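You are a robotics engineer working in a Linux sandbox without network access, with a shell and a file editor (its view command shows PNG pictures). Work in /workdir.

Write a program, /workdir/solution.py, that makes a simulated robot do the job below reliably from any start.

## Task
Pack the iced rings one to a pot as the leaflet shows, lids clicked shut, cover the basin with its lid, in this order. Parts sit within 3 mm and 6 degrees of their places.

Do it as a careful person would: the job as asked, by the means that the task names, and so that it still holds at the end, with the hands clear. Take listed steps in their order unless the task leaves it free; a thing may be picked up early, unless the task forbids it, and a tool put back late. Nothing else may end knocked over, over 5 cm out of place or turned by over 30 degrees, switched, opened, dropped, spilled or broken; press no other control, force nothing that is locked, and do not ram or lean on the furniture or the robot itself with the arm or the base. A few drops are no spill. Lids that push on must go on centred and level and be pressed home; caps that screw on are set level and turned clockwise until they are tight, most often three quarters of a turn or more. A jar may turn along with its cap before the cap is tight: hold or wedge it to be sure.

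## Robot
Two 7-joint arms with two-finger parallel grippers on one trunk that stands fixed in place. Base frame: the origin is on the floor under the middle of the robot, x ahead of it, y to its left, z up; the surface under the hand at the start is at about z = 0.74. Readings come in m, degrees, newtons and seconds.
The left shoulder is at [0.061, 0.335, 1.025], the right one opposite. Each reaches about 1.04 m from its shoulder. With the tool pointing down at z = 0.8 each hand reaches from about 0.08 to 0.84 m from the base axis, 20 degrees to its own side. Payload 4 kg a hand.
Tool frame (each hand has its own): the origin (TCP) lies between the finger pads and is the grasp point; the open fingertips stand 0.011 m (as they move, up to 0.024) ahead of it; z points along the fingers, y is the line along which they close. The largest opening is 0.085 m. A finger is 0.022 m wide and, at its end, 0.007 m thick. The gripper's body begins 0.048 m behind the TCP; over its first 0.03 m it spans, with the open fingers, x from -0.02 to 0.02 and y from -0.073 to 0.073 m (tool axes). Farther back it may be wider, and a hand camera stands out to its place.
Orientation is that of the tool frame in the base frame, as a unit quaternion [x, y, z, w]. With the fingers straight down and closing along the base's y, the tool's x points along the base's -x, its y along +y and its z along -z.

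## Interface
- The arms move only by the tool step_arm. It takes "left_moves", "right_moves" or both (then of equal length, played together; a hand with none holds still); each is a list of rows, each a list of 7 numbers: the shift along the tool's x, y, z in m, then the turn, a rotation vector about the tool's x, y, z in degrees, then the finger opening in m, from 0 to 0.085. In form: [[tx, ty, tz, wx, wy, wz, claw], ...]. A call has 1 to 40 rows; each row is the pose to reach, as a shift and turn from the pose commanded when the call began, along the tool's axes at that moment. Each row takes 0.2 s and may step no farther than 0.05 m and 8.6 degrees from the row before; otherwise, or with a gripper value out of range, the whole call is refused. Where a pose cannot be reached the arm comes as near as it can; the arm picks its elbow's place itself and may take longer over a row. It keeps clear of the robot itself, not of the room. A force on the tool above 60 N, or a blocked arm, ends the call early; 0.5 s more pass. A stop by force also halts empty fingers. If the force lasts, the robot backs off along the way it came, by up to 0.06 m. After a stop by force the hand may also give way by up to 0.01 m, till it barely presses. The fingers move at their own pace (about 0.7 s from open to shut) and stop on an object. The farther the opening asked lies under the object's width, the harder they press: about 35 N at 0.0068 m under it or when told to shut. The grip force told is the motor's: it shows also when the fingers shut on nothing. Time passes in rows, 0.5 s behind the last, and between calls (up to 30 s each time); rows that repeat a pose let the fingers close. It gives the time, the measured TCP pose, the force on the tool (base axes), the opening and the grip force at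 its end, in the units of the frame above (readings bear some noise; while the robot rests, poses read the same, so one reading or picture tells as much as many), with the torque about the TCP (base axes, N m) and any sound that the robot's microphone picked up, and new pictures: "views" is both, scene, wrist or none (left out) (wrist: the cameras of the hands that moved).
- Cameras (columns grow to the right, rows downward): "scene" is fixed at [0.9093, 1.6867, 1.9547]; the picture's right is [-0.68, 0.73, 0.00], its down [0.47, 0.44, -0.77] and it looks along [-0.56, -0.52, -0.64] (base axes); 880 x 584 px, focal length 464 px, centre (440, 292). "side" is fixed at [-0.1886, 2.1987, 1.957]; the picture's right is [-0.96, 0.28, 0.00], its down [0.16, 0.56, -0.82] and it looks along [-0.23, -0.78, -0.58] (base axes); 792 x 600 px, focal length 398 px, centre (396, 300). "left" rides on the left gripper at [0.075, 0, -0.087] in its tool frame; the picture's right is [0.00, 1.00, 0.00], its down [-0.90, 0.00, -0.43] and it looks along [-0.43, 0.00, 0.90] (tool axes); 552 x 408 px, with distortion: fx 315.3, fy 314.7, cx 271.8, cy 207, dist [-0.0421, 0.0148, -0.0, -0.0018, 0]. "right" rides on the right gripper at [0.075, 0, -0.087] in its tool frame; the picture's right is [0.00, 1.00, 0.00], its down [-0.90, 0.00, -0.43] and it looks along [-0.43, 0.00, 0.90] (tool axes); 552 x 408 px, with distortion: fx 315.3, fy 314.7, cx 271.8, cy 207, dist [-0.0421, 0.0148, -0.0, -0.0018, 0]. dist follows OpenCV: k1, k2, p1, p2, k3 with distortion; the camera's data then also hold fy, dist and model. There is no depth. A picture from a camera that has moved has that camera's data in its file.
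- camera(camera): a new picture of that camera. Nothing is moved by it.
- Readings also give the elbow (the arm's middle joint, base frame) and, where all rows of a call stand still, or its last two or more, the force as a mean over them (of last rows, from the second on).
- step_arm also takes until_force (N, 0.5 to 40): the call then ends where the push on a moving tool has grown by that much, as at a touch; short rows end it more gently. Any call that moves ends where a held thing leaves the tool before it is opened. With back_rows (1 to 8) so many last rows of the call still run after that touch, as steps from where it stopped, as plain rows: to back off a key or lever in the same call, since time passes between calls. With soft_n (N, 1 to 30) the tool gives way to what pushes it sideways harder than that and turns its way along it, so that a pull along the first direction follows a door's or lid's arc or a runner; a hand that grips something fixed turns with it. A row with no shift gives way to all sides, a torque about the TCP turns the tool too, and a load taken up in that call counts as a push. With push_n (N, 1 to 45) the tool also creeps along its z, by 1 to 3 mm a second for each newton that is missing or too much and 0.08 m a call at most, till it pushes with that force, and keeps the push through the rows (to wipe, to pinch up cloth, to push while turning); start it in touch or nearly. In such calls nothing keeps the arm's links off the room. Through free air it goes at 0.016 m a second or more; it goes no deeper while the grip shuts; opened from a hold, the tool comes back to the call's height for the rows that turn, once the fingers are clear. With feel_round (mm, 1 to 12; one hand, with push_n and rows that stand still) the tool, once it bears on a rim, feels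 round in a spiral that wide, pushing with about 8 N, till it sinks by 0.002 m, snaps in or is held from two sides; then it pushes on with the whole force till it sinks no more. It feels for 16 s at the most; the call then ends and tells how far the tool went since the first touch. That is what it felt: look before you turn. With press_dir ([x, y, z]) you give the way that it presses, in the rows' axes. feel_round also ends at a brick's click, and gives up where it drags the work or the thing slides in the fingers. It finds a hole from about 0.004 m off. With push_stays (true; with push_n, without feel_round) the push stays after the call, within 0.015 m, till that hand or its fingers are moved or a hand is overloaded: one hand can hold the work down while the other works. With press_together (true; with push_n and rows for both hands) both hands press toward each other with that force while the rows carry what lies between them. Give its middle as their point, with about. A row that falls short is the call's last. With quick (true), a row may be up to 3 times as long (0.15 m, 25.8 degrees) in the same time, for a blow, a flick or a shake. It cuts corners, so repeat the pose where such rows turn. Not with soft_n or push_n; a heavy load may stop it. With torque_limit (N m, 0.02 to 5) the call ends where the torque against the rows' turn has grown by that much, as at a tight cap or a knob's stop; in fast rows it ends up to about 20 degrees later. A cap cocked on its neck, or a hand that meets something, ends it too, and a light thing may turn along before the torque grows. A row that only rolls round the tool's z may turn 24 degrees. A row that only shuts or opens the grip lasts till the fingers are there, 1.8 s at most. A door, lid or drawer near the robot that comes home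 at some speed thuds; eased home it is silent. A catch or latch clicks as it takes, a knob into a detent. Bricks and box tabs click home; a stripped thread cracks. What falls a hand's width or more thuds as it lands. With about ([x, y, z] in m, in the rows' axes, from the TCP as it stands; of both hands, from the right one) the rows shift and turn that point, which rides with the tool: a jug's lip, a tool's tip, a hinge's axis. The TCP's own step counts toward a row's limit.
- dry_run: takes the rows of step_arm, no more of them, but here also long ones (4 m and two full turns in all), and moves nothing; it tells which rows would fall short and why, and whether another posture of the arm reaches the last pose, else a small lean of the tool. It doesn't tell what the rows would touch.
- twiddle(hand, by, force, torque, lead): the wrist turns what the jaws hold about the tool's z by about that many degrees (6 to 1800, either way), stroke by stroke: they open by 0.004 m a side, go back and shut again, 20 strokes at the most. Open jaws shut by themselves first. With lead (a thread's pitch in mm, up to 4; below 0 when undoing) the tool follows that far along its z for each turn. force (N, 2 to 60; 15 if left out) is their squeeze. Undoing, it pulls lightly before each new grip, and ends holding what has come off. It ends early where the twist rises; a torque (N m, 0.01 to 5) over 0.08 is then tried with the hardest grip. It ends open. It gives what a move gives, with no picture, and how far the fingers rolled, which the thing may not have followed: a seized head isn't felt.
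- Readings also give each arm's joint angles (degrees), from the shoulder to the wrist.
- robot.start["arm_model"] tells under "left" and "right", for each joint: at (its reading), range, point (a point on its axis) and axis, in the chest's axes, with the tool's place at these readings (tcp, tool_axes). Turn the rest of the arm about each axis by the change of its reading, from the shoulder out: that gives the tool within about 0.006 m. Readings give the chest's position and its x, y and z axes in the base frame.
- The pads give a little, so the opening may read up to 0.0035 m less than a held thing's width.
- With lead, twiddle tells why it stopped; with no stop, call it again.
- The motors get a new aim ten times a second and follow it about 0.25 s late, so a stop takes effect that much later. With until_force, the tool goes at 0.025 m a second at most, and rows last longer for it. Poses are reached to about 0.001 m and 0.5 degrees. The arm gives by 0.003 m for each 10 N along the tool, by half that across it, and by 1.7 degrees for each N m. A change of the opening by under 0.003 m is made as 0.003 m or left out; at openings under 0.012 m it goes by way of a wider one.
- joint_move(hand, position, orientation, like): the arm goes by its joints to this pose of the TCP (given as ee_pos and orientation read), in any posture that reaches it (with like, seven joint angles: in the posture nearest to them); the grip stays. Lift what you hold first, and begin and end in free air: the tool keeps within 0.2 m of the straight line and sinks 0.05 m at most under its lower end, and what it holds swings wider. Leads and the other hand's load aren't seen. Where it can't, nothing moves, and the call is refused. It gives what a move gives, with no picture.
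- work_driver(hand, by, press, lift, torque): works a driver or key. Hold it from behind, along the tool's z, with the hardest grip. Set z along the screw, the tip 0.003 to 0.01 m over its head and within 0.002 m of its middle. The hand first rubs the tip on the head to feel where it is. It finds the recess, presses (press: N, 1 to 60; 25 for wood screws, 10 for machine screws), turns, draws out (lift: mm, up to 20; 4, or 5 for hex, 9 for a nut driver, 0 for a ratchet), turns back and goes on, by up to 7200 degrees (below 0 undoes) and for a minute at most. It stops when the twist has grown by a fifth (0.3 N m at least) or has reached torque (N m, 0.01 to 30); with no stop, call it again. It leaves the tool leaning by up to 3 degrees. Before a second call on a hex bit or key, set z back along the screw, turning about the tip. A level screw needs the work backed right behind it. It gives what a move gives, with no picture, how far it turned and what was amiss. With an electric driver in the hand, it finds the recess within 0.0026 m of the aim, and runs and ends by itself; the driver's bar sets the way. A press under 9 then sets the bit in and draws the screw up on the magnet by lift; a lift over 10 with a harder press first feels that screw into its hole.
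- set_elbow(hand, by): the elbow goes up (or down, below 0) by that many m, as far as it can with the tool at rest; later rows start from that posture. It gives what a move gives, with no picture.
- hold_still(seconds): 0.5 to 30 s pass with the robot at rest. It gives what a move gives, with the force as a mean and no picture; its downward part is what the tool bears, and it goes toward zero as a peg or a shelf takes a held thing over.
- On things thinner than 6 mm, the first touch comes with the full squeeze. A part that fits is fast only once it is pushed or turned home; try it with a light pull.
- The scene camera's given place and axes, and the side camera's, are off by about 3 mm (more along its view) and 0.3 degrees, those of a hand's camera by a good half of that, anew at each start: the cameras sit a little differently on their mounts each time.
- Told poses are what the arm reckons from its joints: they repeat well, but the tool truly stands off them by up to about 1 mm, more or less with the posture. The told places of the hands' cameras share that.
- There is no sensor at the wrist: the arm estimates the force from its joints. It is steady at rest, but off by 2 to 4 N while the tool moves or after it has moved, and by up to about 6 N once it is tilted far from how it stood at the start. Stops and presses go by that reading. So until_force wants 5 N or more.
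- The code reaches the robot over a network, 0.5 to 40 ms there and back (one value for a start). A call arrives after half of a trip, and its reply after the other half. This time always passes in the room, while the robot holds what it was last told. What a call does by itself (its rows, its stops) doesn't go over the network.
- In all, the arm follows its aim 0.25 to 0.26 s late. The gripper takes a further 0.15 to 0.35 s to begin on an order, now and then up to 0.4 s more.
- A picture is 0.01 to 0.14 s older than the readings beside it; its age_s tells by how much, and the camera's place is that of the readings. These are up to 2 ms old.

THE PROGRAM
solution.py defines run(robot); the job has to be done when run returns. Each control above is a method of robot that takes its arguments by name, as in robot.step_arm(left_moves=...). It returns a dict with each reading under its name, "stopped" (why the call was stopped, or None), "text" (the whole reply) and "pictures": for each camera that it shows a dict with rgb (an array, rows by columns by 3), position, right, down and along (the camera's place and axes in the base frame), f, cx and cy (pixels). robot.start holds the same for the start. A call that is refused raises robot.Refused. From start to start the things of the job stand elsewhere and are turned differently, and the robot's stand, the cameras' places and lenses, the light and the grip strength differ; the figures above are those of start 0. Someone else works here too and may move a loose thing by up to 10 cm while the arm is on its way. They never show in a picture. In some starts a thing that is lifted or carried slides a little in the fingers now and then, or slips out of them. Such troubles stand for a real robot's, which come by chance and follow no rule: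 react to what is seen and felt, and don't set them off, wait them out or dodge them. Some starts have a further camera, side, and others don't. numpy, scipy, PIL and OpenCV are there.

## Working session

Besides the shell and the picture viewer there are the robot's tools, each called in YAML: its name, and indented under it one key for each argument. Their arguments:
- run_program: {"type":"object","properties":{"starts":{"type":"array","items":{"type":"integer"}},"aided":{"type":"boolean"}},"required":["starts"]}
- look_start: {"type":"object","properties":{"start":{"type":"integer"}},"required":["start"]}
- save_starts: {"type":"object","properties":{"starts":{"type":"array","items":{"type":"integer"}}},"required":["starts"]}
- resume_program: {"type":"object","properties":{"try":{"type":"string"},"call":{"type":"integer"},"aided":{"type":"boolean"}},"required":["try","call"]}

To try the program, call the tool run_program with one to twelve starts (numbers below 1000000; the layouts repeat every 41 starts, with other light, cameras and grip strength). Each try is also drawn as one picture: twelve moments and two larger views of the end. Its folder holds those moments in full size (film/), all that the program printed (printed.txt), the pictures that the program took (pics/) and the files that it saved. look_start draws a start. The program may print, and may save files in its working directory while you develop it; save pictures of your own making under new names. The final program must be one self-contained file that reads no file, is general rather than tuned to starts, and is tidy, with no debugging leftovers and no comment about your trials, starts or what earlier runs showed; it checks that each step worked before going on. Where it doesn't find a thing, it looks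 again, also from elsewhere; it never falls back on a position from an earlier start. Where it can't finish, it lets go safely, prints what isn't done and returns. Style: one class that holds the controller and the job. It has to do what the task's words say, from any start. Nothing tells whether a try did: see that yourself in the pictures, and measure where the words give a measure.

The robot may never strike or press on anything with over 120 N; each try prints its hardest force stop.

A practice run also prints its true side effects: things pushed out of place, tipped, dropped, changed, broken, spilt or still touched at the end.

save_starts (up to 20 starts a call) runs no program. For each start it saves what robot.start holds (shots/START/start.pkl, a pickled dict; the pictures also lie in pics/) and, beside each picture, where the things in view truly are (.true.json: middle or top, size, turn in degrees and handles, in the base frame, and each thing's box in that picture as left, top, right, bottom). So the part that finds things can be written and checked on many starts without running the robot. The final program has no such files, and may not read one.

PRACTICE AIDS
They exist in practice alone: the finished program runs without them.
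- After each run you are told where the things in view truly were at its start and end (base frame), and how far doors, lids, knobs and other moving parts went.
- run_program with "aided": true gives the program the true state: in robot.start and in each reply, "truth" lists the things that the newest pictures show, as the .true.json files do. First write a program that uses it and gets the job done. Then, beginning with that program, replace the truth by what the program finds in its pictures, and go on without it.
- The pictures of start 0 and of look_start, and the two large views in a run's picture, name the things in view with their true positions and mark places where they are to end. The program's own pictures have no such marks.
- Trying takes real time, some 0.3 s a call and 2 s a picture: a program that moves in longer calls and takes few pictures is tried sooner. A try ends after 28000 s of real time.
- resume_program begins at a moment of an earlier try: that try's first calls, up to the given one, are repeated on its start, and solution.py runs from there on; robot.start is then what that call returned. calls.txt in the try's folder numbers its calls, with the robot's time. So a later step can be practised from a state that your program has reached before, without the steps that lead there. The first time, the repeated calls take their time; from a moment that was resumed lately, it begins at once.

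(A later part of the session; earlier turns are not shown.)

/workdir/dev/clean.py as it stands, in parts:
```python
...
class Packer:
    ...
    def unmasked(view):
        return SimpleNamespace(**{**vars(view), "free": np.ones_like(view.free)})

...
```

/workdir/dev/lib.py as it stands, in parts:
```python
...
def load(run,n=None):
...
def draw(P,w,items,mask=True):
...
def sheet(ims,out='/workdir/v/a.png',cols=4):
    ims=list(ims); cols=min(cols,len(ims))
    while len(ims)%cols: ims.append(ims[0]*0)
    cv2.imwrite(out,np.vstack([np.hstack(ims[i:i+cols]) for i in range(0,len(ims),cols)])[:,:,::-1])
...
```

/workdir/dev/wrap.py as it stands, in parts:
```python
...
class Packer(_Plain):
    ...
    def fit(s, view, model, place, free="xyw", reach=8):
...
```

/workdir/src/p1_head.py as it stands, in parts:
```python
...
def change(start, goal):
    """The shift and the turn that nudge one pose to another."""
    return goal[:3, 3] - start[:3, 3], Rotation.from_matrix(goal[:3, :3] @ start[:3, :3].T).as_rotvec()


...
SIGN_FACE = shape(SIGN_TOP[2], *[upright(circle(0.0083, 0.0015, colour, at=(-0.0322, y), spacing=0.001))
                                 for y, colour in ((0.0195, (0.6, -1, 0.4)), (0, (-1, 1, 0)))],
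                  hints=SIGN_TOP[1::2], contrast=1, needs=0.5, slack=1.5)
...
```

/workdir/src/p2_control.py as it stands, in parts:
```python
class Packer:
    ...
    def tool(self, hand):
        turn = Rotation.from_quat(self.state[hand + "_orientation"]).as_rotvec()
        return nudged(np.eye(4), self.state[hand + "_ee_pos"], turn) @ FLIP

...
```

run_program:
  starts: [4,23,9,10,11,12]
  aided: true

```text
start 4: the program ran to its end; ended at 927 s after 309 calls; force stops 0; side effects: none; picture: runs/021_start4/film.png
truly, at the start (base frame, m): filling board middle [0.673, -0.073, 0.748], turned -88.0 degrees; biscuit pot middle [0.433, -0.304, 0.756], turned -94.0 degrees; iced ring middle [0.526, 0.32, 0.75], turned 65.0 degrees; biscuit pot middle [0.412, -0.404, 0.756], turned -95.0 degrees; iced ring middle [0.595, 0.222, 0.75], turned 115.0 degrees; biscuit pot middle [0.41, -0.501, 0.756], turned -148.0 degrees; iced ring middle [0.573, 0.299, 0.75], turned 165.0 degrees; biscuit pot middle [0.512, -0.31, 0.756], turned -94.0 degrees; iced ring middle [0.453, 0.288, 0.75], turned -145.0 degrees; biscuit pot middle [0.506, -0.395, 0.756], turned -94.0 degrees; iced ring middle [0.62, 0.277, 0.75], turned -95.0 degrees; biscuit pot middle [0.5, -0.481, 0.756], turned -94.0 degrees; iced ring middle [0.501, 0.266, 0.75], turned -45.0 degrees; flavour sign middle [0.727, -0.411, 0.774], turned -94.0 degrees; pot lid middle [0.591, -0.315, 0.752], turned -94.0 degrees; pot lid middle [0.585, -0.401, 0.752], turned -94.0 degrees
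truly, at the end (base frame, m): filling board middle [0.673, -0.073, 0.748], turned -88.0 degrees; biscuit pot middle [0.623, -0.074, 0.759], turned -69.0 degrees; iced ring middle [0.7, 0.008, 0.758], turned 10.0 degrees; biscuit pot middle [0.627, -0.154, 0.759], turned -73.0 degrees; iced ring middle [0.626, -0.155, 0.758], turned 128.0 degrees; biscuit pot middle [0.619, 0.004, 0.759], turned -66.0 degrees; iced ring middle [0.707, -0.151, 0.758], turned 105.0 degrees; biscuit pot middle [0.704, -0.071, 0.759], turned -62.0 degrees; iced ring middle [0.62, 0.005, 0.758], turned -124.0 degrees; biscuit pot middle [0.707, -0.151, 0.759], turned -91.0 degrees; iced ring middle [0.625, -0.072, 0.758], turned -132.0 degrees; biscuit pot middle [0.7, 0.008, 0.759], turned -43.0 degrees; iced ring middle [0.703, -0.07, 0.758], turned -15.0 degrees; flavour sign middle [0.751, -0.069, 0.777], turned -88.0 degrees; pot lid middle [0.707, -0.152, 0.775], turned -101.0 degrees; pot lid middle [0.701, 0.008, 0.775], turned -52.0 degrees
The job is done.

start 23: the program ran to its end; ended at 869 s after 315 calls; force stops 0; side effects: none; picture: runs/021_start23/film.png
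truly, at the start (base frame, m): filling board middle [0.777, 0.121, 0.748], turned -89.0 degrees; biscuit pot middle [0.509, -0.105, 0.756], turned -87.0 degrees; iced ring middle [0.606, 0.506, 0.75], turned 105.0 degrees; biscuit pot middle [0.513, -0.191, 0.756], turned -87.0 degrees; iced ring middle [0.722, 0.475, 0.75], turned 155.0 degrees; biscuit pot middle [0.518, -0.277, 0.756], turned -87.0 degrees; iced ring middle [0.657, 0.52, 0.75], turned -155.0 degrees; biscuit pot middle [0.588, -0.101, 0.756], turned -87.0 degrees; iced ring middle [0.571, 0.435, 0.75], turned -105.0 degrees; biscuit pot middle [0.592, -0.187, 0.756], turned -87.0 degrees; iced ring middle [0.707, 0.533, 0.75], turned -55.0 degrees; biscuit pot middle [0.597, -0.273, 0.756], turned -87.0 degrees; iced ring middle [0.621, 0.448, 0.75], turned -5.0 degrees; flavour sign middle [0.813, -0.175, 0.774], turned -87.0 degrees; pot lid middle [0.667, -0.097, 0.752], turned -87.0 degrees; pot lid middle [0.671, -0.183, 0.752], turned -87.0 degrees
truly, at the end (base frame, m): filling board middle [0.777, 0.121, 0.748], turned -89.0 degrees; biscuit pot middle [0.806, 0.122, 0.759], turned -86.0 degrees; iced ring middle [0.804, 0.201, 0.758], turned 36.0 degrees; biscuit pot middle [0.807, 0.041, 0.759], turned -75.0 degrees; iced ring middle [0.728, 0.04, 0.758], turned 146.0 degrees; biscuit pot middle [0.724, 0.201, 0.759], turned -56.0 degrees; iced ring middle [0.807, 0.042, 0.758], turned 123.0 degrees; biscuit pot middle [0.726, 0.119, 0.759], turned -76.0 degrees; iced ring middle [0.725, 0.202, 0.758], turned -106.0 degrees; biscuit pot middle [0.727, 0.04, 0.759], turned -75.0 degrees; iced ring middle [0.726, 0.12, 0.758], turned -116.0 degrees; biscuit pot middle [0.805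, 0.202, 0.759], turned -66.0 degrees; iced ring middle [0.804, 0.122, 0.758], turned 4.0 degrees; flavour sign middle [0.813, -0.176, 0.774], turned -87.0 degrees; pot lid middle [0.807, 0.041, 0.774], turned -87.0 degrees; pot lid middle [0.806, 0.122, 0.775], turned -67.0 degrees
set the sign up: the place of the sign is out of reach
set the sign up: the place of the sign is out of reach
set the sign up: the place of the sign is out of reach
set the sign up: the place of the sign is out of reach
set the sign up: the place of the sign is out of reach
set the sign up: the place of the sign is out of reach
set the sign up: the place of the sign is out of reach
Not done: set the sign up, cover the basin.

start 9: the program ran to its end; ended at 933 s after 331 calls; force stops 0; side effects: none; picture: runs/021_start9/film.png
truly, at the start (base frame, m): filling board middle [0.715, -0.065, 0.748], turned -90.0 degrees; biscuit pot middle [0.482, -0.306, 0.756], turned -4.0 degrees; iced ring middle [0.561, 0.241, 0.75], turned 177.0 degrees; biscuit pot middle [0.478, -0.378, 0.756], turned -89.0 degrees; iced ring middle [0.626, 0.342, 0.75], turned -133.0 degrees; biscuit pot middle [0.468, -0.462, 0.756], turned 68.0 degrees; iced ring middle [0.563, 0.293, 0.75], turned -83.0 degrees; biscuit pot middle [0.559, -0.276, 0.756], turned 66.0 degrees; iced ring middle [0.618, 0.186, 0.75], turned -33.0 degrees; biscuit pot middle [0.557, -0.377, 0.756], turned -89.0 degrees; iced ring middle [0.566, 0.345, 0.75], turned 17.0 degrees; biscuit pot middle [0.558, -0.463, 0.756], turned -89.0 degrees; iced ring middle [0.621, 0.238, 0.75], turned 67.0 degrees; flavour sign middle [0.778, -0.375, 0.774], turned -89.0 degrees; pot lid middle [0.635, -0.291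, 0.752], turned -89.0 degrees; pot lid middle [0.636, -0.377, 0.752], turned -89.0 degrees
truly, at the end (base frame, m): filling board middle [0.715, -0.065, 0.748], turned -90.0 degrees; biscuit pot middle [0.665, -0.065, 0.759], turned 46.0 degrees; iced ring middle [0.746, 0.015, 0.758], turned 156.0 degrees; biscuit pot middle [0.665, -0.145, 0.759], turned -50.0 degrees; iced ring middle [0.664, -0.144, 0.758], turned 125.0 degrees; biscuit pot middle [0.665, 0.015, 0.759], turned 118.0 degrees; biscuit pot middle [0.746, 0.016, 0.759], turned 86.0 degrees; iced ring middle [0.665, 0.016, 0.758], turned -3.0 degrees; biscuit pot middle [0.745, -0.145, 0.759], turned -64.0 degrees; iced ring middle [0.665, -0.065, 0.758], turned -44.0 degrees; biscuit pot middle [0.745, -0.065, 0.759], turned -59.0 degrees; iced ring middle [0.744, -0.064, 0.758], turned 38.0 degrees; flavour sign middle [0.793, -0.065, 0.777], turned -90.0 degrees; pot lid middle [0.666, -0.065, 0.775], turned -89.0 degrees; pot lid middle [0.745, -0.065, 0.774], turned -69.0 degrees; pot lid middle [0.745, -0.145, 0.775], turned -72.0 degrees
shut pot 3: the load has left the fingers
The job is done.

start 10: the program ran to its end; ended at 966 s after 330 calls; force stops 0; side effects: none; picture: runs/021_start10/film.png
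truly, at the start (base frame, m): filling board middle [0.665, -0.065, 0.748], turned -90.0 degrees; biscuit pot middle [0.428, -0.284, 0.756], turned -90.0 degrees; iced ring middle [0.52, 0.277, 0.75], turned -145.0 degrees; biscuit pot middle [0.406, -0.362, 0.756], turned 140.0 degrees; iced ring middle [0.509, 0.396, 0.75], turned -95.0 degrees; biscuit pot middle [0.428, -0.456, 0.756], turned -90.0 degrees; iced ring middle [0.49, 0.319, 0.75], turned -45.0 degrees; biscuit pot middle [0.507, -0.284, 0.756], turned -90.0 degrees; iced ring middle [0.599, 0.269, 0.75], turned 5.0 degrees; biscuit pot middle [0.507, -0.37, 0.756], turned -90.0 degrees; iced ring middle [0.46, 0.362, 0.75], turned 55.0 degrees; biscuit pot middle [0.507, -0.456, 0.756], turned -90.0 degrees; iced ring middle [0.569, 0.311, 0.75], turned 105.0 degrees; flavour sign middle [0.728, -0.37, 0.774], turned -90.0 degrees; pot lid middle [0.586, -0.284, 0.752], turned -90.0 degrees; pot lid middle [0.586, -0.37, 0.752], turned -90.0 degrees
truly, at the end (base frame, m): filling board middle [0.665, -0.065, 0.748], turned -90.0 degrees; biscuit pot middle [0.614, -0.065, 0.759], turned -120.0 degrees; iced ring middle [0.694, 0.015, 0.758], turned 157.0 degrees; biscuit pot middle [0.615, -0.146, 0.759], turned 124.0 degrees; iced ring middle [0.613, -0.146, 0.758], turned 133.0 degrees; biscuit pot middle [0.614, 0.015, 0.759], turned -58.0 degrees; biscuit pot middle [0.695, -0.065, 0.759], turned -60.0 degrees; iced ring middle [0.613, 0.016, 0.758], turned 5.0 degrees; biscuit pot middle [0.695, -0.145, 0.759], turned -89.0 degrees; iced ring middle [0.615, -0.065, 0.758], turned 94.0 degrees; biscuit pot middle [0.695, 0.015, 0.759], turned -39.0 degrees; flavour sign middle [0.743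, -0.065, 0.777], turned -90.0 degrees; pot lid middle [0.694, -0.145, 0.775], turned -110.0 degrees; pot lid middle [0.695, -0.065, 0.775], turned -61.0 degrees; pot lid middle [0.615, -0.065, 0.775], turned -8.0 degrees; pot lid middle [0.614, 0.015, 0.774], turned -91.0 degrees
cover the basin: the left hand fell short
The job is done.

start 11: the program ran to its end; ended at 1033 s after 350 calls; force stops 0; side effects: none; picture: runs/021_start11/film.png
truly, at the start (base frame, m): filling board middle [0.615, 0.035, 0.748], turned -90.0 degrees; biscuit pot middle [0.359, -0.171, 0.756], turned 85.0 degrees; iced ring middle [0.519, 0.373, 0.75], turned 95.0 degrees; biscuit pot middle [0.355, -0.252, 0.756], turned 0.0 degrees; iced ring middle [0.628, 0.321, 0.75], turned 145.0 degrees; biscuit pot middle [0.37, -0.347, 0.756], turned -91.0 degrees; iced ring middle [0.571, 0.377, 0.75], turned -165.0 degrees; biscuit pot middle [0.451, -0.176, 0.756], turned -91.0 degrees; iced ring middle [0.472, 0.309, 0.75], turned -115.0 degrees; biscuit pot middle [0.45, -0.262, 0.756], turned -91.0 degrees; iced ring middle [0.623, 0.381, 0.75], turned -65.0 degrees; biscuit pot middle [0.449, -0.348, 0.756], turned -91.0 degrees; iced ring middle [0.524, 0.313, 0.75], turned -15.0 degrees; flavour sign middle [0.671, -0.264, 0.774], turned -91.0 degrees; pot lid middle [0.53, -0.176, 0.752], turned -91.0 degrees; pot lid middle [0.529, -0.262, 0.752], turned -91.0 degrees
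truly, at the end (base frame, m): filling board middle [0.615, 0.035, 0.748], turned -90.0 degrees; biscuit pot middle [0.565, 0.115, 0.759], turned 36.0 degrees; iced ring middle [0.644, 0.116, 0.758], turned 24.0 degrees; biscuit pot middle [0.564, 0.035, 0.759], turned -12.0 degrees; iced ring middle [0.563, -0.047, 0.758], turned 125.0 degrees; biscuit pot middle [0.565, -0.046, 0.759], turned 4.0 degrees; iced ring middle [0.643, -0.045, 0.758], turned 112.0 degrees; biscuit pot middle [0.645, 0.116, 0.759], turned -40.0 degrees; iced ring middle [0.566, 0.115, 0.758], turned -116.0 degrees; biscuit pot middle [0.645, 0.034, 0.759], turned -71.0 degrees; iced ring middle [0.563, 0.036, 0.758], turned -129.0 degrees; biscuit pot middle [0.644, -0.045, 0.759], turned -41.0 degrees; iced ring middle [0.644, 0.034, 0.758], turned -7.0 degrees; flavour sign middle [0.694, 0.035, 0.777], turned -90.0 degrees; pot lid middle [0.645, 0.034, 0.775], turned -91.0 degrees; pot lid middle [0.565, 0.115, 0.775], turned -41.0 degrees
set pot 5: the pot is not where it was
set pot 5: the load has left the fingers
shut pot 6: the lid is not where it was
The job is done.

start 12: the program ran to its end; ended at 1167 s after 427 calls; force stops 0; side effects: none; picture: runs/021_start12/film.png
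truly, at the start (base frame, m): filling board middle [0.67, -0.021, 0.748], turned -88.0 degrees; biscuit pot middle [0.424, -0.254, 0.756], turned -89.0 degrees; iced ring middle [0.539, 0.368, 0.75], turned 4.0 degrees; biscuit pot middle [0.426, -0.34, 0.756], turned -89.0 degrees; iced ring middle [0.486, 0.26, 0.75], turned 54.0 degrees; biscuit pot middle [0.404, -0.441, 0.756], turned 69.0 degrees; iced ring middle [0.543, 0.316, 0.75], turned 104.0 degrees; biscuit pot middle [0.503, -0.252, 0.756], turned -89.0 degrees; iced ring middle [0.476, 0.416, 0.75], turned 154.0 degrees; biscuit pot middle [0.505, -0.338, 0.756], turned -89.0 degrees; iced ring middle [0.546, 0.264, 0.75], turned -156.0 degrees; biscuit pot middle [0.507, -0.424, 0.756], turned -89.0 degrees; iced ring middle [0.479, 0.364, 0.75], turned -106.0 degrees; flavour sign middle [0.726, -0.333, 0.774], turned -89.0 degrees; pot lid middle [0.582, -0.25, 0.752], turned -89.0 degrees; pot lid middle [0.584, -0.336, 0.752], turned -89.0 degrees
truly, at the end (base frame, m): filling board middle [0.67, -0.021, 0.748], turned -88.0 degrees; biscuit pot middle [0.617, 0.058, 0.759], turned -17.0 degrees; iced ring middle [0.695, 0.06, 0.758], turned -66.0 degrees; biscuit pot middle [0.62, -0.024, 0.759], turned -28.0 degrees; iced ring middle [0.623, -0.102, 0.758], turned -46.0 degrees; biscuit pot middle [0.623, -0.103, 0.759], turned 107.0 degrees; iced ring middle [0.703, -0.099, 0.758], turned 28.0 degrees; biscuit pot middle [0.7, -0.019, 0.759], turned -97.0 degrees; iced ring middle [0.617, 0.057, 0.758], turned 96.0 degrees; biscuit pot middle [0.704, -0.099, 0.759], turned -46.0 degrees; iced ring middle [0.62, -0.023, 0.758], turned -128.0 degrees; biscuit pot middle [0.697, 0.06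, 0.759], turned -41.0 degrees; iced ring middle [0.698, -0.019, 0.758], turned -134.0 degrees; flavour sign middle [0.726, -0.333, 0.774], turned -89.0 degrees; pot lid middle [0.617, 0.057, 0.775], turned -96.0 degrees; pot lid middle [0.697, 0.06, 0.774], turned -56.0 degrees
set pot 5: the load has left the fingers
set pot 5: the pot is not where it was
shut pot 5: the load has left the fingers
shut pot 5: the lid is not where it was
shut pot 6: no loose lid is to be seen
shut pot 6: no loose lid is to be seen
shut pot 6: no loose lid is to be seen
shut pot 6: no loose lid is to be seen
shut pot 6: no loose lid is to be seen
shut pot 6: no loose lid is to be seen
shut pot 6: no loose lid is to be seen
Not done: shut pot 6, set the sign up, cover the basin.
```

```bash
cd /workdir && cat dev/lg.sh; for r in 4 23 9; do echo == $r; grep -E "tuck|unfold" runs/021_start$r/log.txt | cut -c1-170 | head -24; done
```

```text
#!/bin/bash
# lg.sh run from to [grep-pattern]
sed -n "/===== $2/,/===== $3/p" /workdir/runs/$1/log.txt | grep -E "${4:-.}" | grep -v " notice " | sed -E "s/ q \[[^]]*\] ey [-0-9.]*//; s/\['stops so far: [0-9]+'\]//; s/'stops so far: [0-9]+', //; s/ +/ /g; s/set_[a-z]+>//" | cut -c1-${W:-200}
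== 4
   unfold left [-39  22 -81  87  22  90 139] [-19   6  -8  93  -1  71  11] 1 None [-0.4  0.1  0.4]
   unfold right [ -1  32 -38  76  19  79 144] [ 81  29  99  93 -32  82  18] 45 None [-0.7  0.1 -0.2]
   tuck 37 by -0.040 -> 46 moved [0.5 0.8 0. ] [  47   54   63  119 -114   69  123] None []
   tuck 22 by -0.071 -> -46 moved [-0.1 -0.7 -0.2] [ 14  57 -58 102 -80 -80  52] None []
  44.8 r park>travel>tuck>tuck n17 p [ 0.4598 -0.2212  1.0895] y0 pi10 e [-0.2 -1.2 -0.5] 0.3 F [-1.5, 0.3, -1.4] w 0.0452 0.1 q [ -39   29  -89   90 -143  -83  130] ey -
   unfold right [ -39   29  -89   90 -143  -83  130] [ 80  29  98  93 -32  82  19] 46 None [ 0.3  0.3 -0.4]
   tuck -48 by -0.000 -> 46 moved [-214.8 -145.3  242.2] [ 80  29  98  93 -32  82  19] None []
   unfold right [ 81  29  99  93 -32  82  19] [ 81  29  99  93 -32  82  19] 46 None [-0.5 -0.3  0.6]
   unfold left [ 41   8  62  94 -11  73  22] [-12   6   0  93  -2  72  12] 0 None [-0.2  0.   0.2]
   tuck 32 by -0.033 -> 49 moved [ 0.1 -0.1  0.1] [ 72  30 112 101 -46  72  45] None []
   tuck 27 by -0.056 -> 49 moved [ 0.1 -0.2  0.2] [ 53  37 102 138 -73  58  94] None []
   tuck 55 by 0.030 -> 49 moved [ 0.   0.  -0.1] [ 32  47  78 131 -96  48  88] None []
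   unfold right [ 80  31 101  93 -34  84  21] [ 81  30 100  93 -33  82  20] 47 None [-0.4 -0.4 -0.3]
   unfold left [-59  12 -58  91  10  72   0] [-16   6  -5  93  -1  72  11] 1 None [0.2 0.  0.2]
   unfold left [ -70   34  -97   92 -142  -83  153] [-16   6  -5  93  -2  71  12] 1 None [-0.1  0.3  0. ]
   unfold left [-66  16 -69  92  15  72  -4] [-15   6  -4  93  -1  72  12] 1 None [ 0.5 -0.1  0.1]
   unfold left [ 46   9  69  95 -13  72  24] [-12   6   0  93  -2  71  12] 0 None [-0.2 -0.5 -0.1]
   tuck 32 by -0.048 -> 47 moved [ 0.   0.1 -0.2] [ 40  42  80 117 -76  55  77] None []
   tuck 31 by -0.056 -> 47 moved [-0.2  0.4  0. ] [  71   52   66  117 -107   46   91] None []
   tuck 53 by 0.021 -> 49 moved [-0.1 -0.2 -0.2] [  35   60   62  109 -121   17   67] None []
   tuck 58 by 0.045 -> 49 moved [ 0.  -0.2 -0.1] [  56   56   66  138 -134   67  124] None []
   unfold right [ 79  35 105  93 -38  87  25] [ 80  29  99  93 -32  82  19] 46 None [ 0.1 -0.5 -0.3]
   unfold right [   2    8  -18   91 -174  -72  159] [ 81  29  99  93 -32  82  19] 46 None [-0.1 -0.7 -0.1]
   unfold left [ -62   50 -114   92   54  100  -44] [-17   6  -6  93  -1  72  12] 1 None [-0.5 -0.3  0. ]
== 23
   unfold left [112 -31  80  93  31  93 148] [-12   6   0  93  -2  71  12] 0 None [-0.4  0.2  0. ]
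   unfold right [ 51  24   4  78  -2  78 133] [ 81  29  99  93 -32  82  19] 46 None [-0.4 -0.1 -0.2]
   tuck 12 by -0.070 -> 47 moved [-0.3 -0.3 -0.8] [  49   63   56   81 -106   57   94] None []
   tuck 81 by 0.098 -> 49 moved [ 0.2 -0.3 -0.3] [ 73  66  55  65 -19  35 -48] None []
  47.1 r park>travel>tuck>tuck n24 p [ 0.4597 -0.2206  1.0893] y0 pi10 e [-0.3 -0.6 -0.7] 0.5 F [-0.7, 0.1, 0.3] w 0.0452 0.1 q [ 34   7  20  93   0  71 -15] ey -0.31 
   unfold right [ 34   7  20  93   0  71 -15] [ 80  29  99  93 -32  82  19] 46 None [-0.3 -0.1  0.1]
   tuck 4 by -0.045 -> 46 moved [-314.5 -339.2  242.1] [ 80  29  99  93 -32  82  19] None []
   unfold right [ 81  29  99  93 -32  82  19] [ 81  29  99  93 -32  82  19] 46 None [ 0.5 -0.1  0. ]
   unfold left [24  6 40 94 -7 72 17] [-12   6  -1  93  -2  72  12] 1 None [-0.3  0.1  0. ]
   tuck 59 by 0.016 -> 51 moved [0.  0.1 0.2] [ 49  76  55  34 -63  42  15] None []
   tuck 24 by -0.074 -> 47 moved [ 0.1  0.  -0.1] [  73   48   73  131 -108   51  102] None []
   tuck 59 by 0.030 -> 50 moved [ 0.1 -0.1  0.1] [ 55  65  57  66 -76  44  42] None []
   tuck 35 by -0.041 -> 48 moved [ 0.   0.1 -0.3] [ 67  50  68 112 -88  44  69] None []
   tuck 60 by 0.028 -> 50 moved [ 0.2 -0.2  0. ] [ 55  67  57  57 -65  51  27] None []
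   tuck 30 by -0.058 -> 48 moved [-0.2  0.6 -0.4] [ 57  50  71 116 -92  50  84] None []
   unfold right [ 79  35 105  93 -38  87  25] [ 80  29  99  93 -32  82  19] 46 None [-0.3  0.3 -0.4]
   unfold left [10  6 24 94 -5 71 16] [-13   6  -1  93  -2  71  12] 1 None [0.1 0.5 0. ]
   tuck 38 by -0.032 -> 48 moved [0.  0.1 0. ] [  47   59   60   98 -107   38   77] None []
   tuck 30 by -0.054 -> 49 moved [0.1 0.4 0. ] [  54   57   64  103 -101   51   87] None []
   tuck 80 by 0.077 -> 48 moved [ 0.2 -0.2  0.3] [ 48  69  54  52 -23  51 -50] None []
 769.9 r set_lid>bring>carry>line_up>travel>tuck>tuck n19 p [ 0.4609 -0.2196  1.0907] y0 pi10 e [0.9 0.4 0.7] 0.3 F [-0.1, 0.0, -1.3] w 0.0588 14.8 q [ 36   7  22  92   0
   unfold right [ 36   7  22  92   0  72 -15] [ 81  29  99  93 -32  82  18] 46 None [-0.2  0.  -0.3]
   tuck -2 by -0.085 -> 46 moved [-204.3 -221.5  245.7] [ 81  29  99  93 -32  82  18] None []
 825.3 r recover>travel>tuck>tuck n24 p [ 0.4605 -0.2206  1.0902] y0 pi10 e [ 0.5 -0.6  0.2] 0.4 F [0.2, -1.0, -0.6] w 0.07 9.8 q [  -8    9  -30   91 -172  -72  157] ey 
== 9
   unfold left [-47  40 -96  86  40  97 135] [-16   6  -5  93  -2  72  12] 1 None [0.3 0.1 0. ]
   unfold right [  8  19 -30  77  10  86 143] [ 81  29  98  93 -32  82  19] 45 None [-0.4 -0.3 -0.3]
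   tuck 37 by -0.037 -> 47 moved [ 0.   0.1 -0.2] [  45   56   61  111 -113   66  116] None []
   tuck 15 by -0.078 -> -47 moved [ 0.7  0.  -0.2] [ 13  60 -57  94 -79 -78  58] None []
  44.6 r park>travel>tuck>tuck n19 p [ 0.4594 -0.2197  1.0891] y-0 pi10 e [-0.6  0.3 -0.9] 0.4 F [-0.8, 0.0, -3.2] w 0.0451 0.1 q [ -39   29  -89   90 -143  -83  129] ey 
   unfold right [ -39   29  -89   90 -143  -83  129] [ 80  29  98  93 -32  82  19] 46 None [ 0.4  0.3 -0.3]
   tuck -51 by 0.010 -> 46 moved [-255.7 -152.1  241.4] [ 80  29  98  93 -32  82  19] None []
   unfold right [ 80  29  99  93 -32  82  19] [ 80  29  99  93 -32  82  19] 46 None [ 0.  -0.7 -0.2]
   unfold left [37  7 56 94 -9 72 20] [-15   6  -4  93  -2  71  12] 1 None [-0.1  0.  -0.4]
   tuck 35 by -0.027 -> 49 moved [ 0.1  0.  -0.8] [ 67  31 104  97 -46  72  41] None []
   tuck 34 by -0.041 -> 48 moved [-0.1 -0.2 -0.6] [ 54  38  95 132 -74  54  84] None []
   tuck 60 by 0.032 -> 51 moved [ 0.3 -0.5  0.7] [ 51  64  59  68 -75  51  46] None []
   tuck 35 by -0.041 -> 48 moved [ 0.1  0.1 -0.1] [ 66  51  68 109 -87  43  65] None []
   unfold right [ 79  34 104  93 -37  86  25] [ 80  32 102  93 -36  85  23] 51 None [ 0.  -0.7 -0.3]
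   unfold left [-13   6  -1  93  -2  71  12] [-13   6  -1  93  -2  72  12] 1 None [ 0.2 -0.3  0.5]
   tuck 37 by -0.033 -> 47 moved [-0.1  0.2 -0.1] [ 58  58  59  93 -94  44  72] None []
   tuck 35 by -0.042 -> 48 moved [ 0.   0.  -0.3] [ 55  56  64 105 -99  39  70] None []
   tuck 34 by -0.039 -> 49 moved [-0.5  0.4 -0.2] [  57   66   56   86 -104   15   52] None []
   unfold right [ 81  27  96  93 -29  80  16] [ 81  29  99  93 -32  82  18] 46 None [-0.1 -0.2  0.3]
   unfold left [-51  10 -46  92   6  72   4] [-16   6  -6  93  -1  71  11] 1 None [-0.1  0.   0.3]
```

```bash
cd /workdir && for r in 9 10 11 12; do echo == $r; grep -B4 '!!!!' runs/021_start$r/log.txt | cut -c1-260 | head -32; done
```

```text
== 9
     fit LID take ok sup 0.96 sh 1.00 [ 0.6368 -0.4636  0.76  ] y-0.0 d [-0.3 -0.4  0. ] 
 668.2 r set_lid>bring>carry>fetch>take>lower n11 p [ 0.6347 -0.462   0.7699] y-30 pi36 e [ 0.6 -0.   0.1] 0.1 F [-0.6, -1.2, -1.6] w 0.07 0.0 q [  34   66   65  114 -116   36   69] ey -0.12 
 669.7 r set_lid>bring>carry>fetch>take n3 p [ 0.6347 -0.462   0.7699] y-30 pi36 e [ 0.4 -0.   0. ] 0.1 F [-0.4, -1.0, -1.4] w 0.0583 21.1 q [  34   66   65  114 -116   36   69] ey -0.12 
 671.6 r set_lid>bring>carry>line_up>travel n20 p [ 0.6449 -0.3785  0.8443] y-19 pi36 e [ -29.  -220.9    0.4] 29.2 F [-1.3, 0.4, -4.5] w 0.0543 0.2 q [  42   54   66  114 -100   33   64] ey -0.1 ['stopped in row 8 (right hand): the held thing left the tool; t
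!!!! RuntimeError('the load has left the fingers')
== 10
 901.5 l set_cover>find_again>find>overlook>travel n8 p [0.4531 0.3152 1.1076] y0 pi26 e [ 0.1 -0.6 -0.1] 0.4 F [4.9, 0.1, -1.2] w 0.0851 0.1 q [ -8  -6 -10 107   0  54  -2] ey 0.33 
   view 123
     fit BASIN spot ok sup 1.00 sh 1.00 [0.5287 0.3158 0.797 ] y125.0 d [-0.  -0.1  0.6] 
 905.7 l set_cover>find_again>find>overlook>travel n20 p [ 0.384  -0.0558  1.1059] y0 pi26 e [ 1.6  8.8 -1.8] 0.5 F [1.7, -2.7, 0.3] w 0.0851 0.2 q [ 36  21 -42  80  40  79 -81] ey 0.25 ['left hand out of reach, approached as far as the arm can: row 15 (row 15
!!!! RuntimeError('the left hand fell short')
== 11
     fit POT notice ok sup 0.84 sh 1.00 [ 0.3559 -0.251   0.769 ] y-0.0 d [-0.3  0.1  0. ] err [0.9 1. ] top 0.769 tilt 0
 238.1 r set_pot>bring>carry>fetch>take>lower n16 p [ 0.3558 -0.2535  0.8037] y90 pi30 e [-0.1  0.6 -0.6] 0.3 F [-1.0, -0.2, 1.1] w 0.0664 0.0 q [ 21  43  52 134 -70  66 176] ey -0.23 
   view 35
     fit POT take NO sup 0.05 sh 1.00 [ 0.3549 -0.2439  0.769 ] y-0.0 d [-1.   7.1  0. ] 
!!!! RuntimeError('the pot is not where it was')
--
 277.2 r set_pot>bring>carry>fetch>take n3 p [ 0.4322 -0.2536  0.7849] y40 pi18 e [ 0.4 -0.1  0.8] 0.2 F [-0.4, -1.6, 1.9] w 0.0504 5.4 q [ 40  41  53 135 -90  44 124] ey -0.15 
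 278.9 r set_pot>bring>carry>line_up>travel n6 p [ 0.4312 -0.2535  0.8583] y40 pi18 e [-0.8  0.  -0.6] 0.1 F [0.2, -2.3, -1.8] w 0.0504 5.3 q [ 50  30  65 131 -68  44 103] ey -0.17 
   tuck 30 by -0.057 -> 48 moved [0.8 0.3 0.3] [ 58  43  83 131 -74  62 110] None []
 282.5 r set_pot>bring>carry>line_up>travel n15 p [ 0.487  -0.0584  0.8583] y32 pi17 e [-16.9 -58.4  -0.6] 2.5 F [-2.0, -1.4, 0.4] w 0.0484 0.0 q [ 79  55  81 111 -75  62  63] ey 0.01 ['stopped in row 8 (right hand): the held thing left the tool; the commanded
!!!! RuntimeError('the load has left the fingers')
--
 859.9 r set_lid>bring>carry>fetch>travel n28 p [ 0.6244 -0.4258  0.8486] y-70 pi30 e [1.3 0.2 0.6] 0.3 F [-1.2, -0.8, -1.1] w 0.07 0.0 q [ 45  76  91  92 -63  63 -25] ey -0.05 
   view 120
     fit LID notice ok sup 0.85 sh 0.38 [ 0.653  -0.3563  0.76  ] y-0.0 d [ 0.  -0.7  0. ] 
     fit LID notice ok sup 0.85 sh 0.38 [ 0.6531 -0.3563  0.76  ] y-0.0 d [ 0.6 -1.6  0. ] 
!!!! RuntimeError('the lid is not where it was')
== 12
     fit POT take ok sup 0.72 sh 1.00 [ 0.4265 -0.3391  0.769 ] y-0.0 d [ 0.  -0.1  0. ] err [0.5 0.9] top 0.769 tilt 0
 246.4 r set_pot>bring>carry>fetch>take>lower n10 p [ 0.4259 -0.3395  0.7834] y-0 pi12 e [ 0.4 -0.4 -0. ] 0.2 F [-0.8, 1.5, 2.6] w 0.0659 0.0 q [ 44  49  69 135 -85  47  85] ey -0.11 
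 247.9 r set_pot>bring>carry>fetch>take n3 p [ 0.4259 -0.3395  0.7838] y-0 pi12 e [ 0.3 -0.3  0.4] 0.2 F [-1.0, 1.7, 3.9] w 0.0513 7.3 q [ 44  49  69 135 -84  47  85] ey -0.11 
 250.2 r set_pot>bring>carry>line_up>travel n20 p [ 0.4772 -0.233   0.8577] y13 pi12 e [ -84.2 -173.2   -0.1] 19.9 F [-0.5, -0.5, 0.7] w 0.0481 0.1 q [ 62  44  77 120 -64  54  61] ey -0.07 ['stopped in row 9 (right hand): the held thing left the tool; the comm
!!!! RuntimeError('the load has left the fingers')
--
     fit POT notice ok sup 0.83 sh 1.00 [ 0.4442 -0.3013  0.769 ] y-0.0 d [-0.  -0.7  0. ] err [0.2 0.7] top 0.769 tilt 0
 268.7 r set_pot>bring>carry>fetch>take>lower n16 p [ 0.4428 -0.3025  0.8042] y30 pi18 e [ 0.1 -0.3  0.2] 0.5 F [0.3, -0.5, 1.9] w 0.0659 0.0 q [ 43  47  70 135 -87  55 117] ey -0.12 
   view 39
     fit POT take NO sup 0.00 sh 1.00 [ 0.4442 -0.3013  0.769 ] y-0.0 d [0. 0. 0.] 
!!!! RuntimeError('the pot is not where it was')
--
 868.9 r set_lid>bring>carry>line_up>travel>tuck>tuck n16 p [ 0.4601 -0.2194  1.0896] y0 pi10 e [ 0.1  0.6 -0.4] 0.4 F [-2.4, -0.2, -0.3] w 0.0589 12.7 q [ 41   7  27  92  -1  71 -14] ey -0.3 
   unfold right [ 41   7  27  92  -1  71 -14] [ 81  29  99  93 -32  82  18] 46 stopped (right hand): the held thing left the tool; the commanded pose is now the measured one [ 0.  -1.2 -1.1]
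   tuck -7 by -0.095 -> 46 moved [-100.3 -158.9  245. ] [ 81  29  99  93 -32  82  18] stopped (right hand): the held thing left the tool; the commanded pose is now the measured one ['heard: thud', 'stopped (right hand): the held thing left the tool; the comman
 877.0 r set_lid>bring>carry>line_up>travel n18 p [ 0.6175 -0.024   0.8442] y33 pi36 e [-0.2  1.2  0.3] 0.2 F [-1.5, 0.4, 2.6] w 0.054 0.0 q [ 58  48  50 106 -99  35  87] ey -0.06 
!!!! RuntimeError('the load has left the fingers')
--
     fit LID notice NO sup 0.52 sh 0.81 [ 0.5065 -0.003   0.756 ] y-0.0 d [-1.2 -0.2  0. ] 
   plan right lid [0.645 0.024] yaw 90 pitch 48 clear -3.8 t 0.4
 891.1 r set_lid>bring>carry>fetch>travel n17 p [0.6447 0.0171 0.8475] y90 pi48 e [-0.5  0.3 -0.5] 0.2 F [-0.1, -0.4, 1.6] w 0.0699 0.1 q [ 32  63  44  74 -91  83 123] ey -0.13 
   view 124
!!!! RuntimeError('the lid is not where it was')
--
     fit LID notice NO sup 0.50 sh 1.00 [ 0.4663 -0.1732  0.756 ] y-0.0 d [-2.4 -1.3  0. ] 
     fit LID notice NO sup 0.40 sh 1.00 [ 0.6043 -0.1705  0.756 ] y-0.0 d [ 0.6 -6.1  0. ] 
 974.2 r set_lid>bring>carry>fetch>gather>overlook>travel n14 p [ 0.5533 -0.4568  0.908 ] y0 pi26 e [-0.1  0.1  0.4] 0.3 F [-0.3, 0.6, 2.2] w 0.0848 0.0 q [ 30  43  78 115 -76  58  84] ey -0.2 
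   view 138
!!!! RuntimeError('no loose lid is to be seen')
--
1001.7 r set_lid>bring>carry>fetch>gather>overlook>travel n3 p [ 0.5525 -0.2172  0.9072] y0 pi26 e [-0.4  0.1 -0.2] 0.1 F [-1.3, 0.4, 2.7] w 0.0848 0.0 q [ 69  51  89 116 -75  55  50] ey -0.02 
   tuck 60 by 0.044 -> 51 moved [-0.1 -0.1  0. ] [ 68  45  82 116 -70  47  47] None []
```

```bash
cd /workdir && grep -h "out of reach, appr" runs/021_*/log.txt | cut -c150-500; grep -n "reach" runs/021_start10/calls.txt | head -3 | cut -c1-400; W=250 dev/lg.sh 021_start23 "set the sign" "xxx" | head -20; grep -B12 "tuck -7" runs/021_start12/log.txt | grep -v fit | cut -c1-220
```

```text
 36  21 -42  80  40  79 -81] ey 0.25 ['left hand out of reach, approached as far as the arm can: row 15 (row 15: the arm would meet the other arm; short by 0.005 m and 0.0 degrees)']
===== set the sign up 593
 803.2 r take_sign>overlook>travel n14 p [ 0.7348 -0.179 0.8633] y3 pi45 e [-0.2 0.3 -0.5] 0.2 F [-0.8, 2.4, 0.1] w 0.0848 0.1 
 view 117
 fit SIGN spot ok sup 1.00 sh 1.00 [ 0.8123 -0.1752 0.8046] y3.0 d [-1.2 0.4 0.6] err [-0.7 -0.2] top 0.804 tilt 0
 fit SIGN_FACE take_sign ok sup 1.00 sh 1.00 [ 0.8123 -0.1753 0.804 ] y2.9 d [ 0.1 -0. 0. ] err [-0.7 -0.3] top 0.804 tilt 0
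 plan right sign [ 0.812 -0.175] yaw 3 pitch 52 clear 19.3 t 0.0
 805.2 r take_sign>travel n7 p [ 0.8063 -0.1755 0.8479] y3 pi52 e [-0. 0.1 -0.1] 0.2 F [-1.3, 1.6, -0.2] w 0.0848 0.0 
 807.3 r take_sign>take>lower n8 p [ 0.8064 -0.1755 0.8348] y3 pi52 e [0.1 0.1 0.2] 0.3 F [-1.3, 0.5, 0.2] w 0.0848 0.0 
 view 118
 fit SIGN take ok sup 1.00 sh 1.00 [ 0.8124 -0.1754 0.804 ] y2.9 d [ 0.1 -0.1 0. ] err [-0.6 -0.4] top 0.804 tilt 0
 811.2 r take_sign>take>lower n16 p [ 0.8065 -0.1764 0.7926] y3 pi52 e [ 0.1 -0.7 -0. ] 0.3 F [0.8, 2.1, 0.0] w 0.0848 0.1 
 812.7 r take_sign>take n3 p [ 0.8065 -0.1764 0.7926] y3 pi52 e [ 0. -0.4 -0. ] 0.2 F [1.0, 2.0, 0.0] w 0.07 9.8 
 814.2 r take_sign>rise n5 p [ 0.8066 -0.1762 0.8177] y3 pi52 e [ 0.1 -0.1 0.1] 0.1 F [-1.2, 0.7, 0.5] w 0.07 9.9 
 818.7 r insert_sign>travel n18 p [0.7883 0.1212 0.8672] y1 pi52 e [ 0.1 -0.2 0.6] 0.6 F [-1.0, 1.6, 1.4] w 0.07 9.7 
 view 119
 fit SIGN_FACE see_sign ok sup 0.88 sh 1.00 [0.7917 0.1204 0.8883] y0.9 d [-2.5 -0.8 9.6] err [-3.3 -1.6] top 0.879 tilt 0
 fit BOARD still_there ok sup 1.00 sh 0.53 [0.7759 0.121 0.757 ] y1.0 d [-0.3 0.7 0. ] err [-1.1 -0. ] top 0.757 tilt 0
!!!! RuntimeError('the place of the sign is out of reach')
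 819.9 r recover>travel n3 p [0.7878 0.1214 0.8662] y1 pi52 e [-0.4 0.1 -0.6] 0.3 F [-1.3, 1.3, 1.3] w 0.07 9.7 
 825.3 r recover>travel>tuck>tuck n24 p [ 0.4605 -0.2206 1.0902] y0 pi10 e [ 0.5 -0.6 0.2] 0.4 F [0.2, -1.0, -0.6] w 0.07 9.8 
 854.2 r set_lid>bring>carry>fetch>take>lower n11 p [ 0.6773 -0.4301  0.7698] y-50 pi36 e [-0.1 -0.1 -0. ] 0.3 F [-0.4, 0.2, 3.1] w 0.0705 0.0 q [ 43  77  75  97 -78  37   1] ey -0.06 
 855.8 r set_lid>bring>carry>fetch>take n3 p [ 0.6773 -0.4301  0.7699] y-50 pi36 e [-0.  -0.   0.1] 0.2 F [-0.4, 0.2, 3.1] w 0.0591 13.5 q [ 43  77  75  97 -78  37   1] ey -0.06 
 857.5 r set_lid>bring>carry>line_up>travel n6 p [ 0.6773 -0.4298  0.8439] y-50 pi36 e [-0.   0.3 -0. ] 0.1 F [-0.6, -0.3, 0.0] w 0.0591 13.4 q [ 44  71  81  96 -70  44  -2] ey -0.06 
   tuck 71 by 0.088 -> 50 moved [ 0.1 -0.4  0.1] [ 39  59  63  96 -47  28 -16] None []
 864.0 r set_lid>bring>carry>line_up>travel n21 p [ 0.5603 -0.0623  0.8438] y33 pi36 e [ 0.8 -0.1 -0.1] 0.4 F [0.6, 0.1, 2.3] w 0.0589 12.4 q [ 18  35 -11 117 -14  -8  22] ey -0.26 
   view 121
 865.2 r set_lid>bring>carry>line_up>travel n3 p [ 0.5603 -0.0623  0.8439] y33 pi36 e [ 0.5 -0.1  0. ] 0.2 F [0.5, 0.1, 2.2] w 0.0589 12.4 q [ 18  35 -11 117 -14  -8  22] ey -0.26 
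 868.9 r set_lid>bring>carry>line_up>travel>tuck>tuck n16 p [ 0.4601 -0.2194  1.0896] y0 pi10 e [ 0.1  0.6 -0.4] 0.4 F [-2.4, -0.2, -0.3] w 0.0589 12.7 q [ 41   7  27  92  -1  71 -14] ey -0.3 
   unfold right [ 41   7  27  92  -1  71 -14] [ 81  29  99  93 -32  82  18] 46 stopped (right hand): the held thing left the tool; the commanded pose is now the measured one [ 0.  -1.2 -1.1]
   tuck -7 by -0.095 -> 46 moved [-100.3 -158.9  245. ] [ 81  29  99  93 -32  82  18] stopped (right hand): the held thing left the tool; the commanded pose is now the measured one ['heard: thud', 'stopped (right hand): 
```

```bash
cd /workdir && cat dev/lib.py dev/see.py; grep -h "see_sign" runs/02[01]_*/log.txt | cut -c1-170 | awk 'NR<=30'
```

```text
import sys,glob,pickle,time,re,os
import numpy as np, cv2
np.set_printoptions(suppress=True,precision=4,linewidth=170)
exec(''.join(open('/workdir/src/'+f).read() for f in sorted(os.listdir('/workdir/src')) if f.endswith('.py')))
KINDS={k.name:k for k in (BOARD,TRAY,BASIN,COVER,SIGN,POT,LID,RING)}
def rundir(r):
    return r if r.startswith('/') else '/workdir/runs/'+r.replace('runs/','')
def load(run,n=None):
    f=run if n is None else f'{rundir(run)}/v{n:03d}.pkl'
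    d=pickle.load(open(f,'rb')); pic=d['picture']; pic['rgb']=cv2.imdecode(pic['rgb'],1)
    P=Packer(SimpleNamespace(start=d['state'])); P.mount=d['mount']
    for nm,pl,we,ic in d['things']:
        t=P.add(KINDS[nm],pl,well=we,icing=ic)
        for a,k in(('board',BOARD),('tray',TRAY),('basin',BASIN),('cover',COVER)):
            if t.kind is k: setattr(P,a,t)
    if d['load']: P.load=SimpleNamespace(thing=SimpleNamespace(kind=KINDS[d['load'][0]]),held=d['load'][1],hand=d['hand'])
    w=P.make_view(d['hand'],pic); w.rgb=pic['rgb']; t=d['state'].get('truth') or []; w.truth=t['things'] if isinstance(t,dict) else t
    w.name=f.split('start')[1].replace('.pkl','')+' '+d['step']; w.who=d['who']; w.step=d['step']; w.d=d
    return P,w
def views(pat,who='',step=''):
    for run in sorted(glob.glob(rundir(pat))):
        cur='';last=''
        for l in open(run+'/log.txt'):
            if l.startswith('====='): cur=l
            elif l.startswith('   view'):
                if re.search(who,last) and re.search(step,cur): yield load(run,int(l.split()[1]))
            elif re.match(r'\s*\d+\.\d [lr] ',l): last=l.split()[2]
def draw(P,w,items,mask=True):
    im=w.rgb.copy()
    if mask:
        c=cv2.findContours(w.free,cv2.RETR_LIST,cv2.CHAIN_APPROX_NONE)[0]; cv2.drawContours(im,c,-1,(255,0,255),1)
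    for m,T in items:
        e=P.edges(w,m,T,3); Q=P.project(w,apply(T,e.points))
        for p,s,f,o in zip(Q,e.shown,e.found,e.offset):
            if s: cv2.circle(im,(int(round(p[0])),int(round(p[1]))),1,(0,255,0) if f and abs(o)<m.slack else (255,0,0),-1)
    cv2.putText(im,w.name,(5,20),0,0.6,(255,0,0),2)
    return im
def crop(P,w,im,pt,size=(184,136),k=3):
    p=P.project(w,np.array([pt]))[0]; im=cv2.resize(cv2.getRectSubPix(im,size,tuple(map(float,p))),None,fx=k,fy=k,interpolation=cv2.INTER_CUBIC)
    cv2.putText(im,w.name,(5,20),0,0.6,(255,0,0),2); return im
def sheet(ims,out='/workdir/v/a.png',cols=4):
    ims=list(ims); cols=min(cols,len(ims))
    while len(ims)%cols: ims.append(ims[0]*0)
    cv2.imwrite(out,np.vstack([np.hstack(ims[i:i+cols]) for i in range(0,len(ims),cols)])[:,:,::-1])
def near(w,name,p):
    t=[x for x in w.truth if x['name']==name]
    return min(t,key=lambda x:np.linalg.norm(np.array(x['centre'][:2])-p[:2])) if t else None
def old(run,n):
    d=pickle.load(open(f'{run}/{n}.pkl','rb')); P=Packer(SimpleNamespace(start=d))
    M=pickle.load(open('/workdir/dev/mounts.pkl','rb'))
    if run in M: P.mount=M[run]
    h=[k for k in d['pictures'] if k in('left','right')][0]
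    w=P.make_view(h,d['pictures'][h]); w.rgb=d['pictures'][h]['rgb']; t=d.get('truth',[]); w.truth=t['things'] if isinstance(t,dict) else t; w.name=run[-2:]+n
    return P,w
OLD=sorted(glob.glob('/workdir/runs/010_*'))
def offsets(P,w,m,T,reach=3):
    e=P.edges(w,m,T,reach); depth=(apply(inv(w.camera),T[:3,3]))[2]; k=depth/w.focal[0]*1e3; out=[]
    for p in m.parts:
        s=p&e.shown; f=s&e.found&(np.abs(e.offset)<2)
        out+=[f.sum()/max(1,s.sum()),np.median(e.offset[f])*k if f.any() else np.nan,np.std(e.offset[f])*k if f.any() else np.nan]
    return out
exec(open('/workdir/dev/lib.py').read())
ims=[]; run=None
for a in sys.argv[1:]:
    if 'start' in a: run=a; continue
    lo,_,hi=a.partition('-')
    for n in range(int(lo),int(hi or lo)+1):
        P,w=load(run,n); ims.append(draw(P,w,[],mask=bool(os.environ.get('M'))))
sheet(ims,cols=4 if len(ims)>6 else 3)
     fit SIGN_FACE see_sign ok sup 1.00 sh 1.00 [0.6978 0.06   0.8772] y-0.7 d [ 0.2 -0.1 -0.4] err [1.8 0. ] top 0.878 tilt 0
     fit SIGN_FACE see_sign ok sup 1.00 sh 1.00 [0.7627 0.0589 0.8205] y-0.7 d [-0.  -0.1  0.1] err [ 0.7 -0.1] top 0.821 tilt 1
     fit SIGN_FACE see_sign ok sup 1.00 sh 1.00 [0.7897 0.0711 0.8773] y1.4 d [ 0.2  0.3 -0.7] err [-1.3  1.1] top 0.879 tilt 0
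     fit SIGN_FACE see_sign ok sup 1.00 sh 1.00 [0.8548 0.0693 0.8212] y1.3 d [ 0.1 -0.2  0. ] err [-1.2  0.3] top 0.823 tilt 0
     fit SIGN_FACE see_sign ok sup 1.00 sh 1.00 [ 0.6918 -0.0133  0.8771] y3.4 d [ 0.2  0.1 -0.5] err [-0.2 -0.3] top 0.878 tilt 0
     fit SIGN_FACE see_sign ok sup 1.00 sh 1.00 [ 0.7561 -0.013   0.8206] y3.4 d [ 0.2 -0.1 -0.1] err [-0.9 -0. ] top 0.821 tilt 0
     fit SIGN_FACE see_sign ok sup 1.00 sh 1.00 [0.684  0.0357 0.8774] y0.1 d [ 0.6 -0.2 -0.9] err [ 0.  -0.3] top 0.878 tilt 0
     fit SIGN_FACE see_sign ok sup 1.00 sh 1.00 [0.7487 0.0359 0.821 ] y0.0 d [-0.3 -0.   0. ] err [-0.3 -0.1] top 0.822 tilt 1
     fit SIGN_FACE see_sign ok sup 1.00 sh 1.00 [0.7359 0.0354 0.8768] y0.1 d [ 0.4 -0.1 -0.8] err [-0.1 -0.6] top 0.877 tilt 0
     fit SIGN_FACE see_sign ok sup 1.00 sh 1.00 [0.8012 0.0356 0.8216] y0.6 d [-0.  -0.   0.3] err [-0.8 -0.4] top 0.822 tilt 0
     fit SIGN_FACE see_sign ok sup 1.00 sh 1.00 [ 0.6812 -0.0647  0.8765] y0.0 d [-0.1 -0.2 -0.4] err [-0.8  0.3] top 0.877 tilt 0
     fit SIGN_FACE see_sign ok sup 1.00 sh 1.00 [ 0.7468 -0.0647  0.8209] y-0.1 d [ 0.2  0.1 -0.2] err [-0.2  0.3] top 0.822 tilt 0
     fit SIGN_FACE see_sign ok sup 1.00 sh 1.00 [0.635  0.0354 0.877 ] y-0.2 d [ 0.5  0.2 -0.3] err [1.  0.4] top 0.877 tilt 0
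     fit SIGN_FACE see_sign ok sup 1.00 sh 1.00 [0.6989 0.0347 0.8211] y-0.2 d [-0.5 -0.2 -0.1] err [-0.1 -0.3] top 0.822 tilt 0
     fit SIGN_FACE see_sign ok sup 0.88 sh 1.00 [0.7917 0.1204 0.8883] y0.9 d [-2.5 -0.8  9.6] err [-3.3 -1.6] top 0.879 tilt 0
     fit SIGN_FACE see_sign ok sup 1.00 sh 1.00 [ 0.6914 -0.0691  0.8779] y2.5 d [ 0.3  0.2 -0.3] err [ 0.4 -0.1] top 0.878 tilt 0
     fit SIGN_FACE see_sign ok sup 1.00 sh 1.00 [ 0.7573 -0.0692  0.8211] y2.6 d [-0.1 -0.3 -0.1] err [ 0.3 -0.2] top 0.822 tilt 0
     fit SIGN_FACE see_sign ok sup 1.00 sh 1.00 [ 0.7342 -0.0656  0.8771] y0.2 d [ 0.4 -0.3 -0.4] err [ 0.2 -0.6] top 0.878 tilt 0
     fit SIGN_FACE see_sign ok sup 1.00 sh 1.00 [ 0.7985 -0.0656  0.8205] y-0.0 d [-0.1  0.2 -0.6] err [ 0.5 -0.6] top 0.821 tilt 0
```

```bash
cd /workdir && python3 - <<'E'
exec(open('/workdir/dev/lib.py').read())
P,w=load('021_start23',119); u=P.unmasked(w); T=w.tool@P.load.held
s=P.fit(u,SIGN_FACE,T,"xyzvw",reach=14)
ims=[w.rgb.copy(),draw(P,u,[(SIGN_FACE,T)],False),draw(P,u,[(SIGN_FACE,s.place)],False)]
for r in (5,8,14):
    s=P.fit(u,SIGN_FACE,T,"xyzvw",reach=r); print(r,s.support,[x.round(4) for x in change(T,s.place)])
sheet(ims,cols=3)
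E
```

```text
5 1.0 [array([ 0.0002, -0.0001, -0.0007]), array([0.    , 0.0078, 0.0009])]
8 1.0 [array([ 0.0002, -0.0001, -0.0007]), array([0.    , 0.0077, 0.0005])]
14 0.8846153846153846 [array([-0.0025, -0.0008,  0.0096]), array([-0.    , -0.0127,  0.0007])]
```

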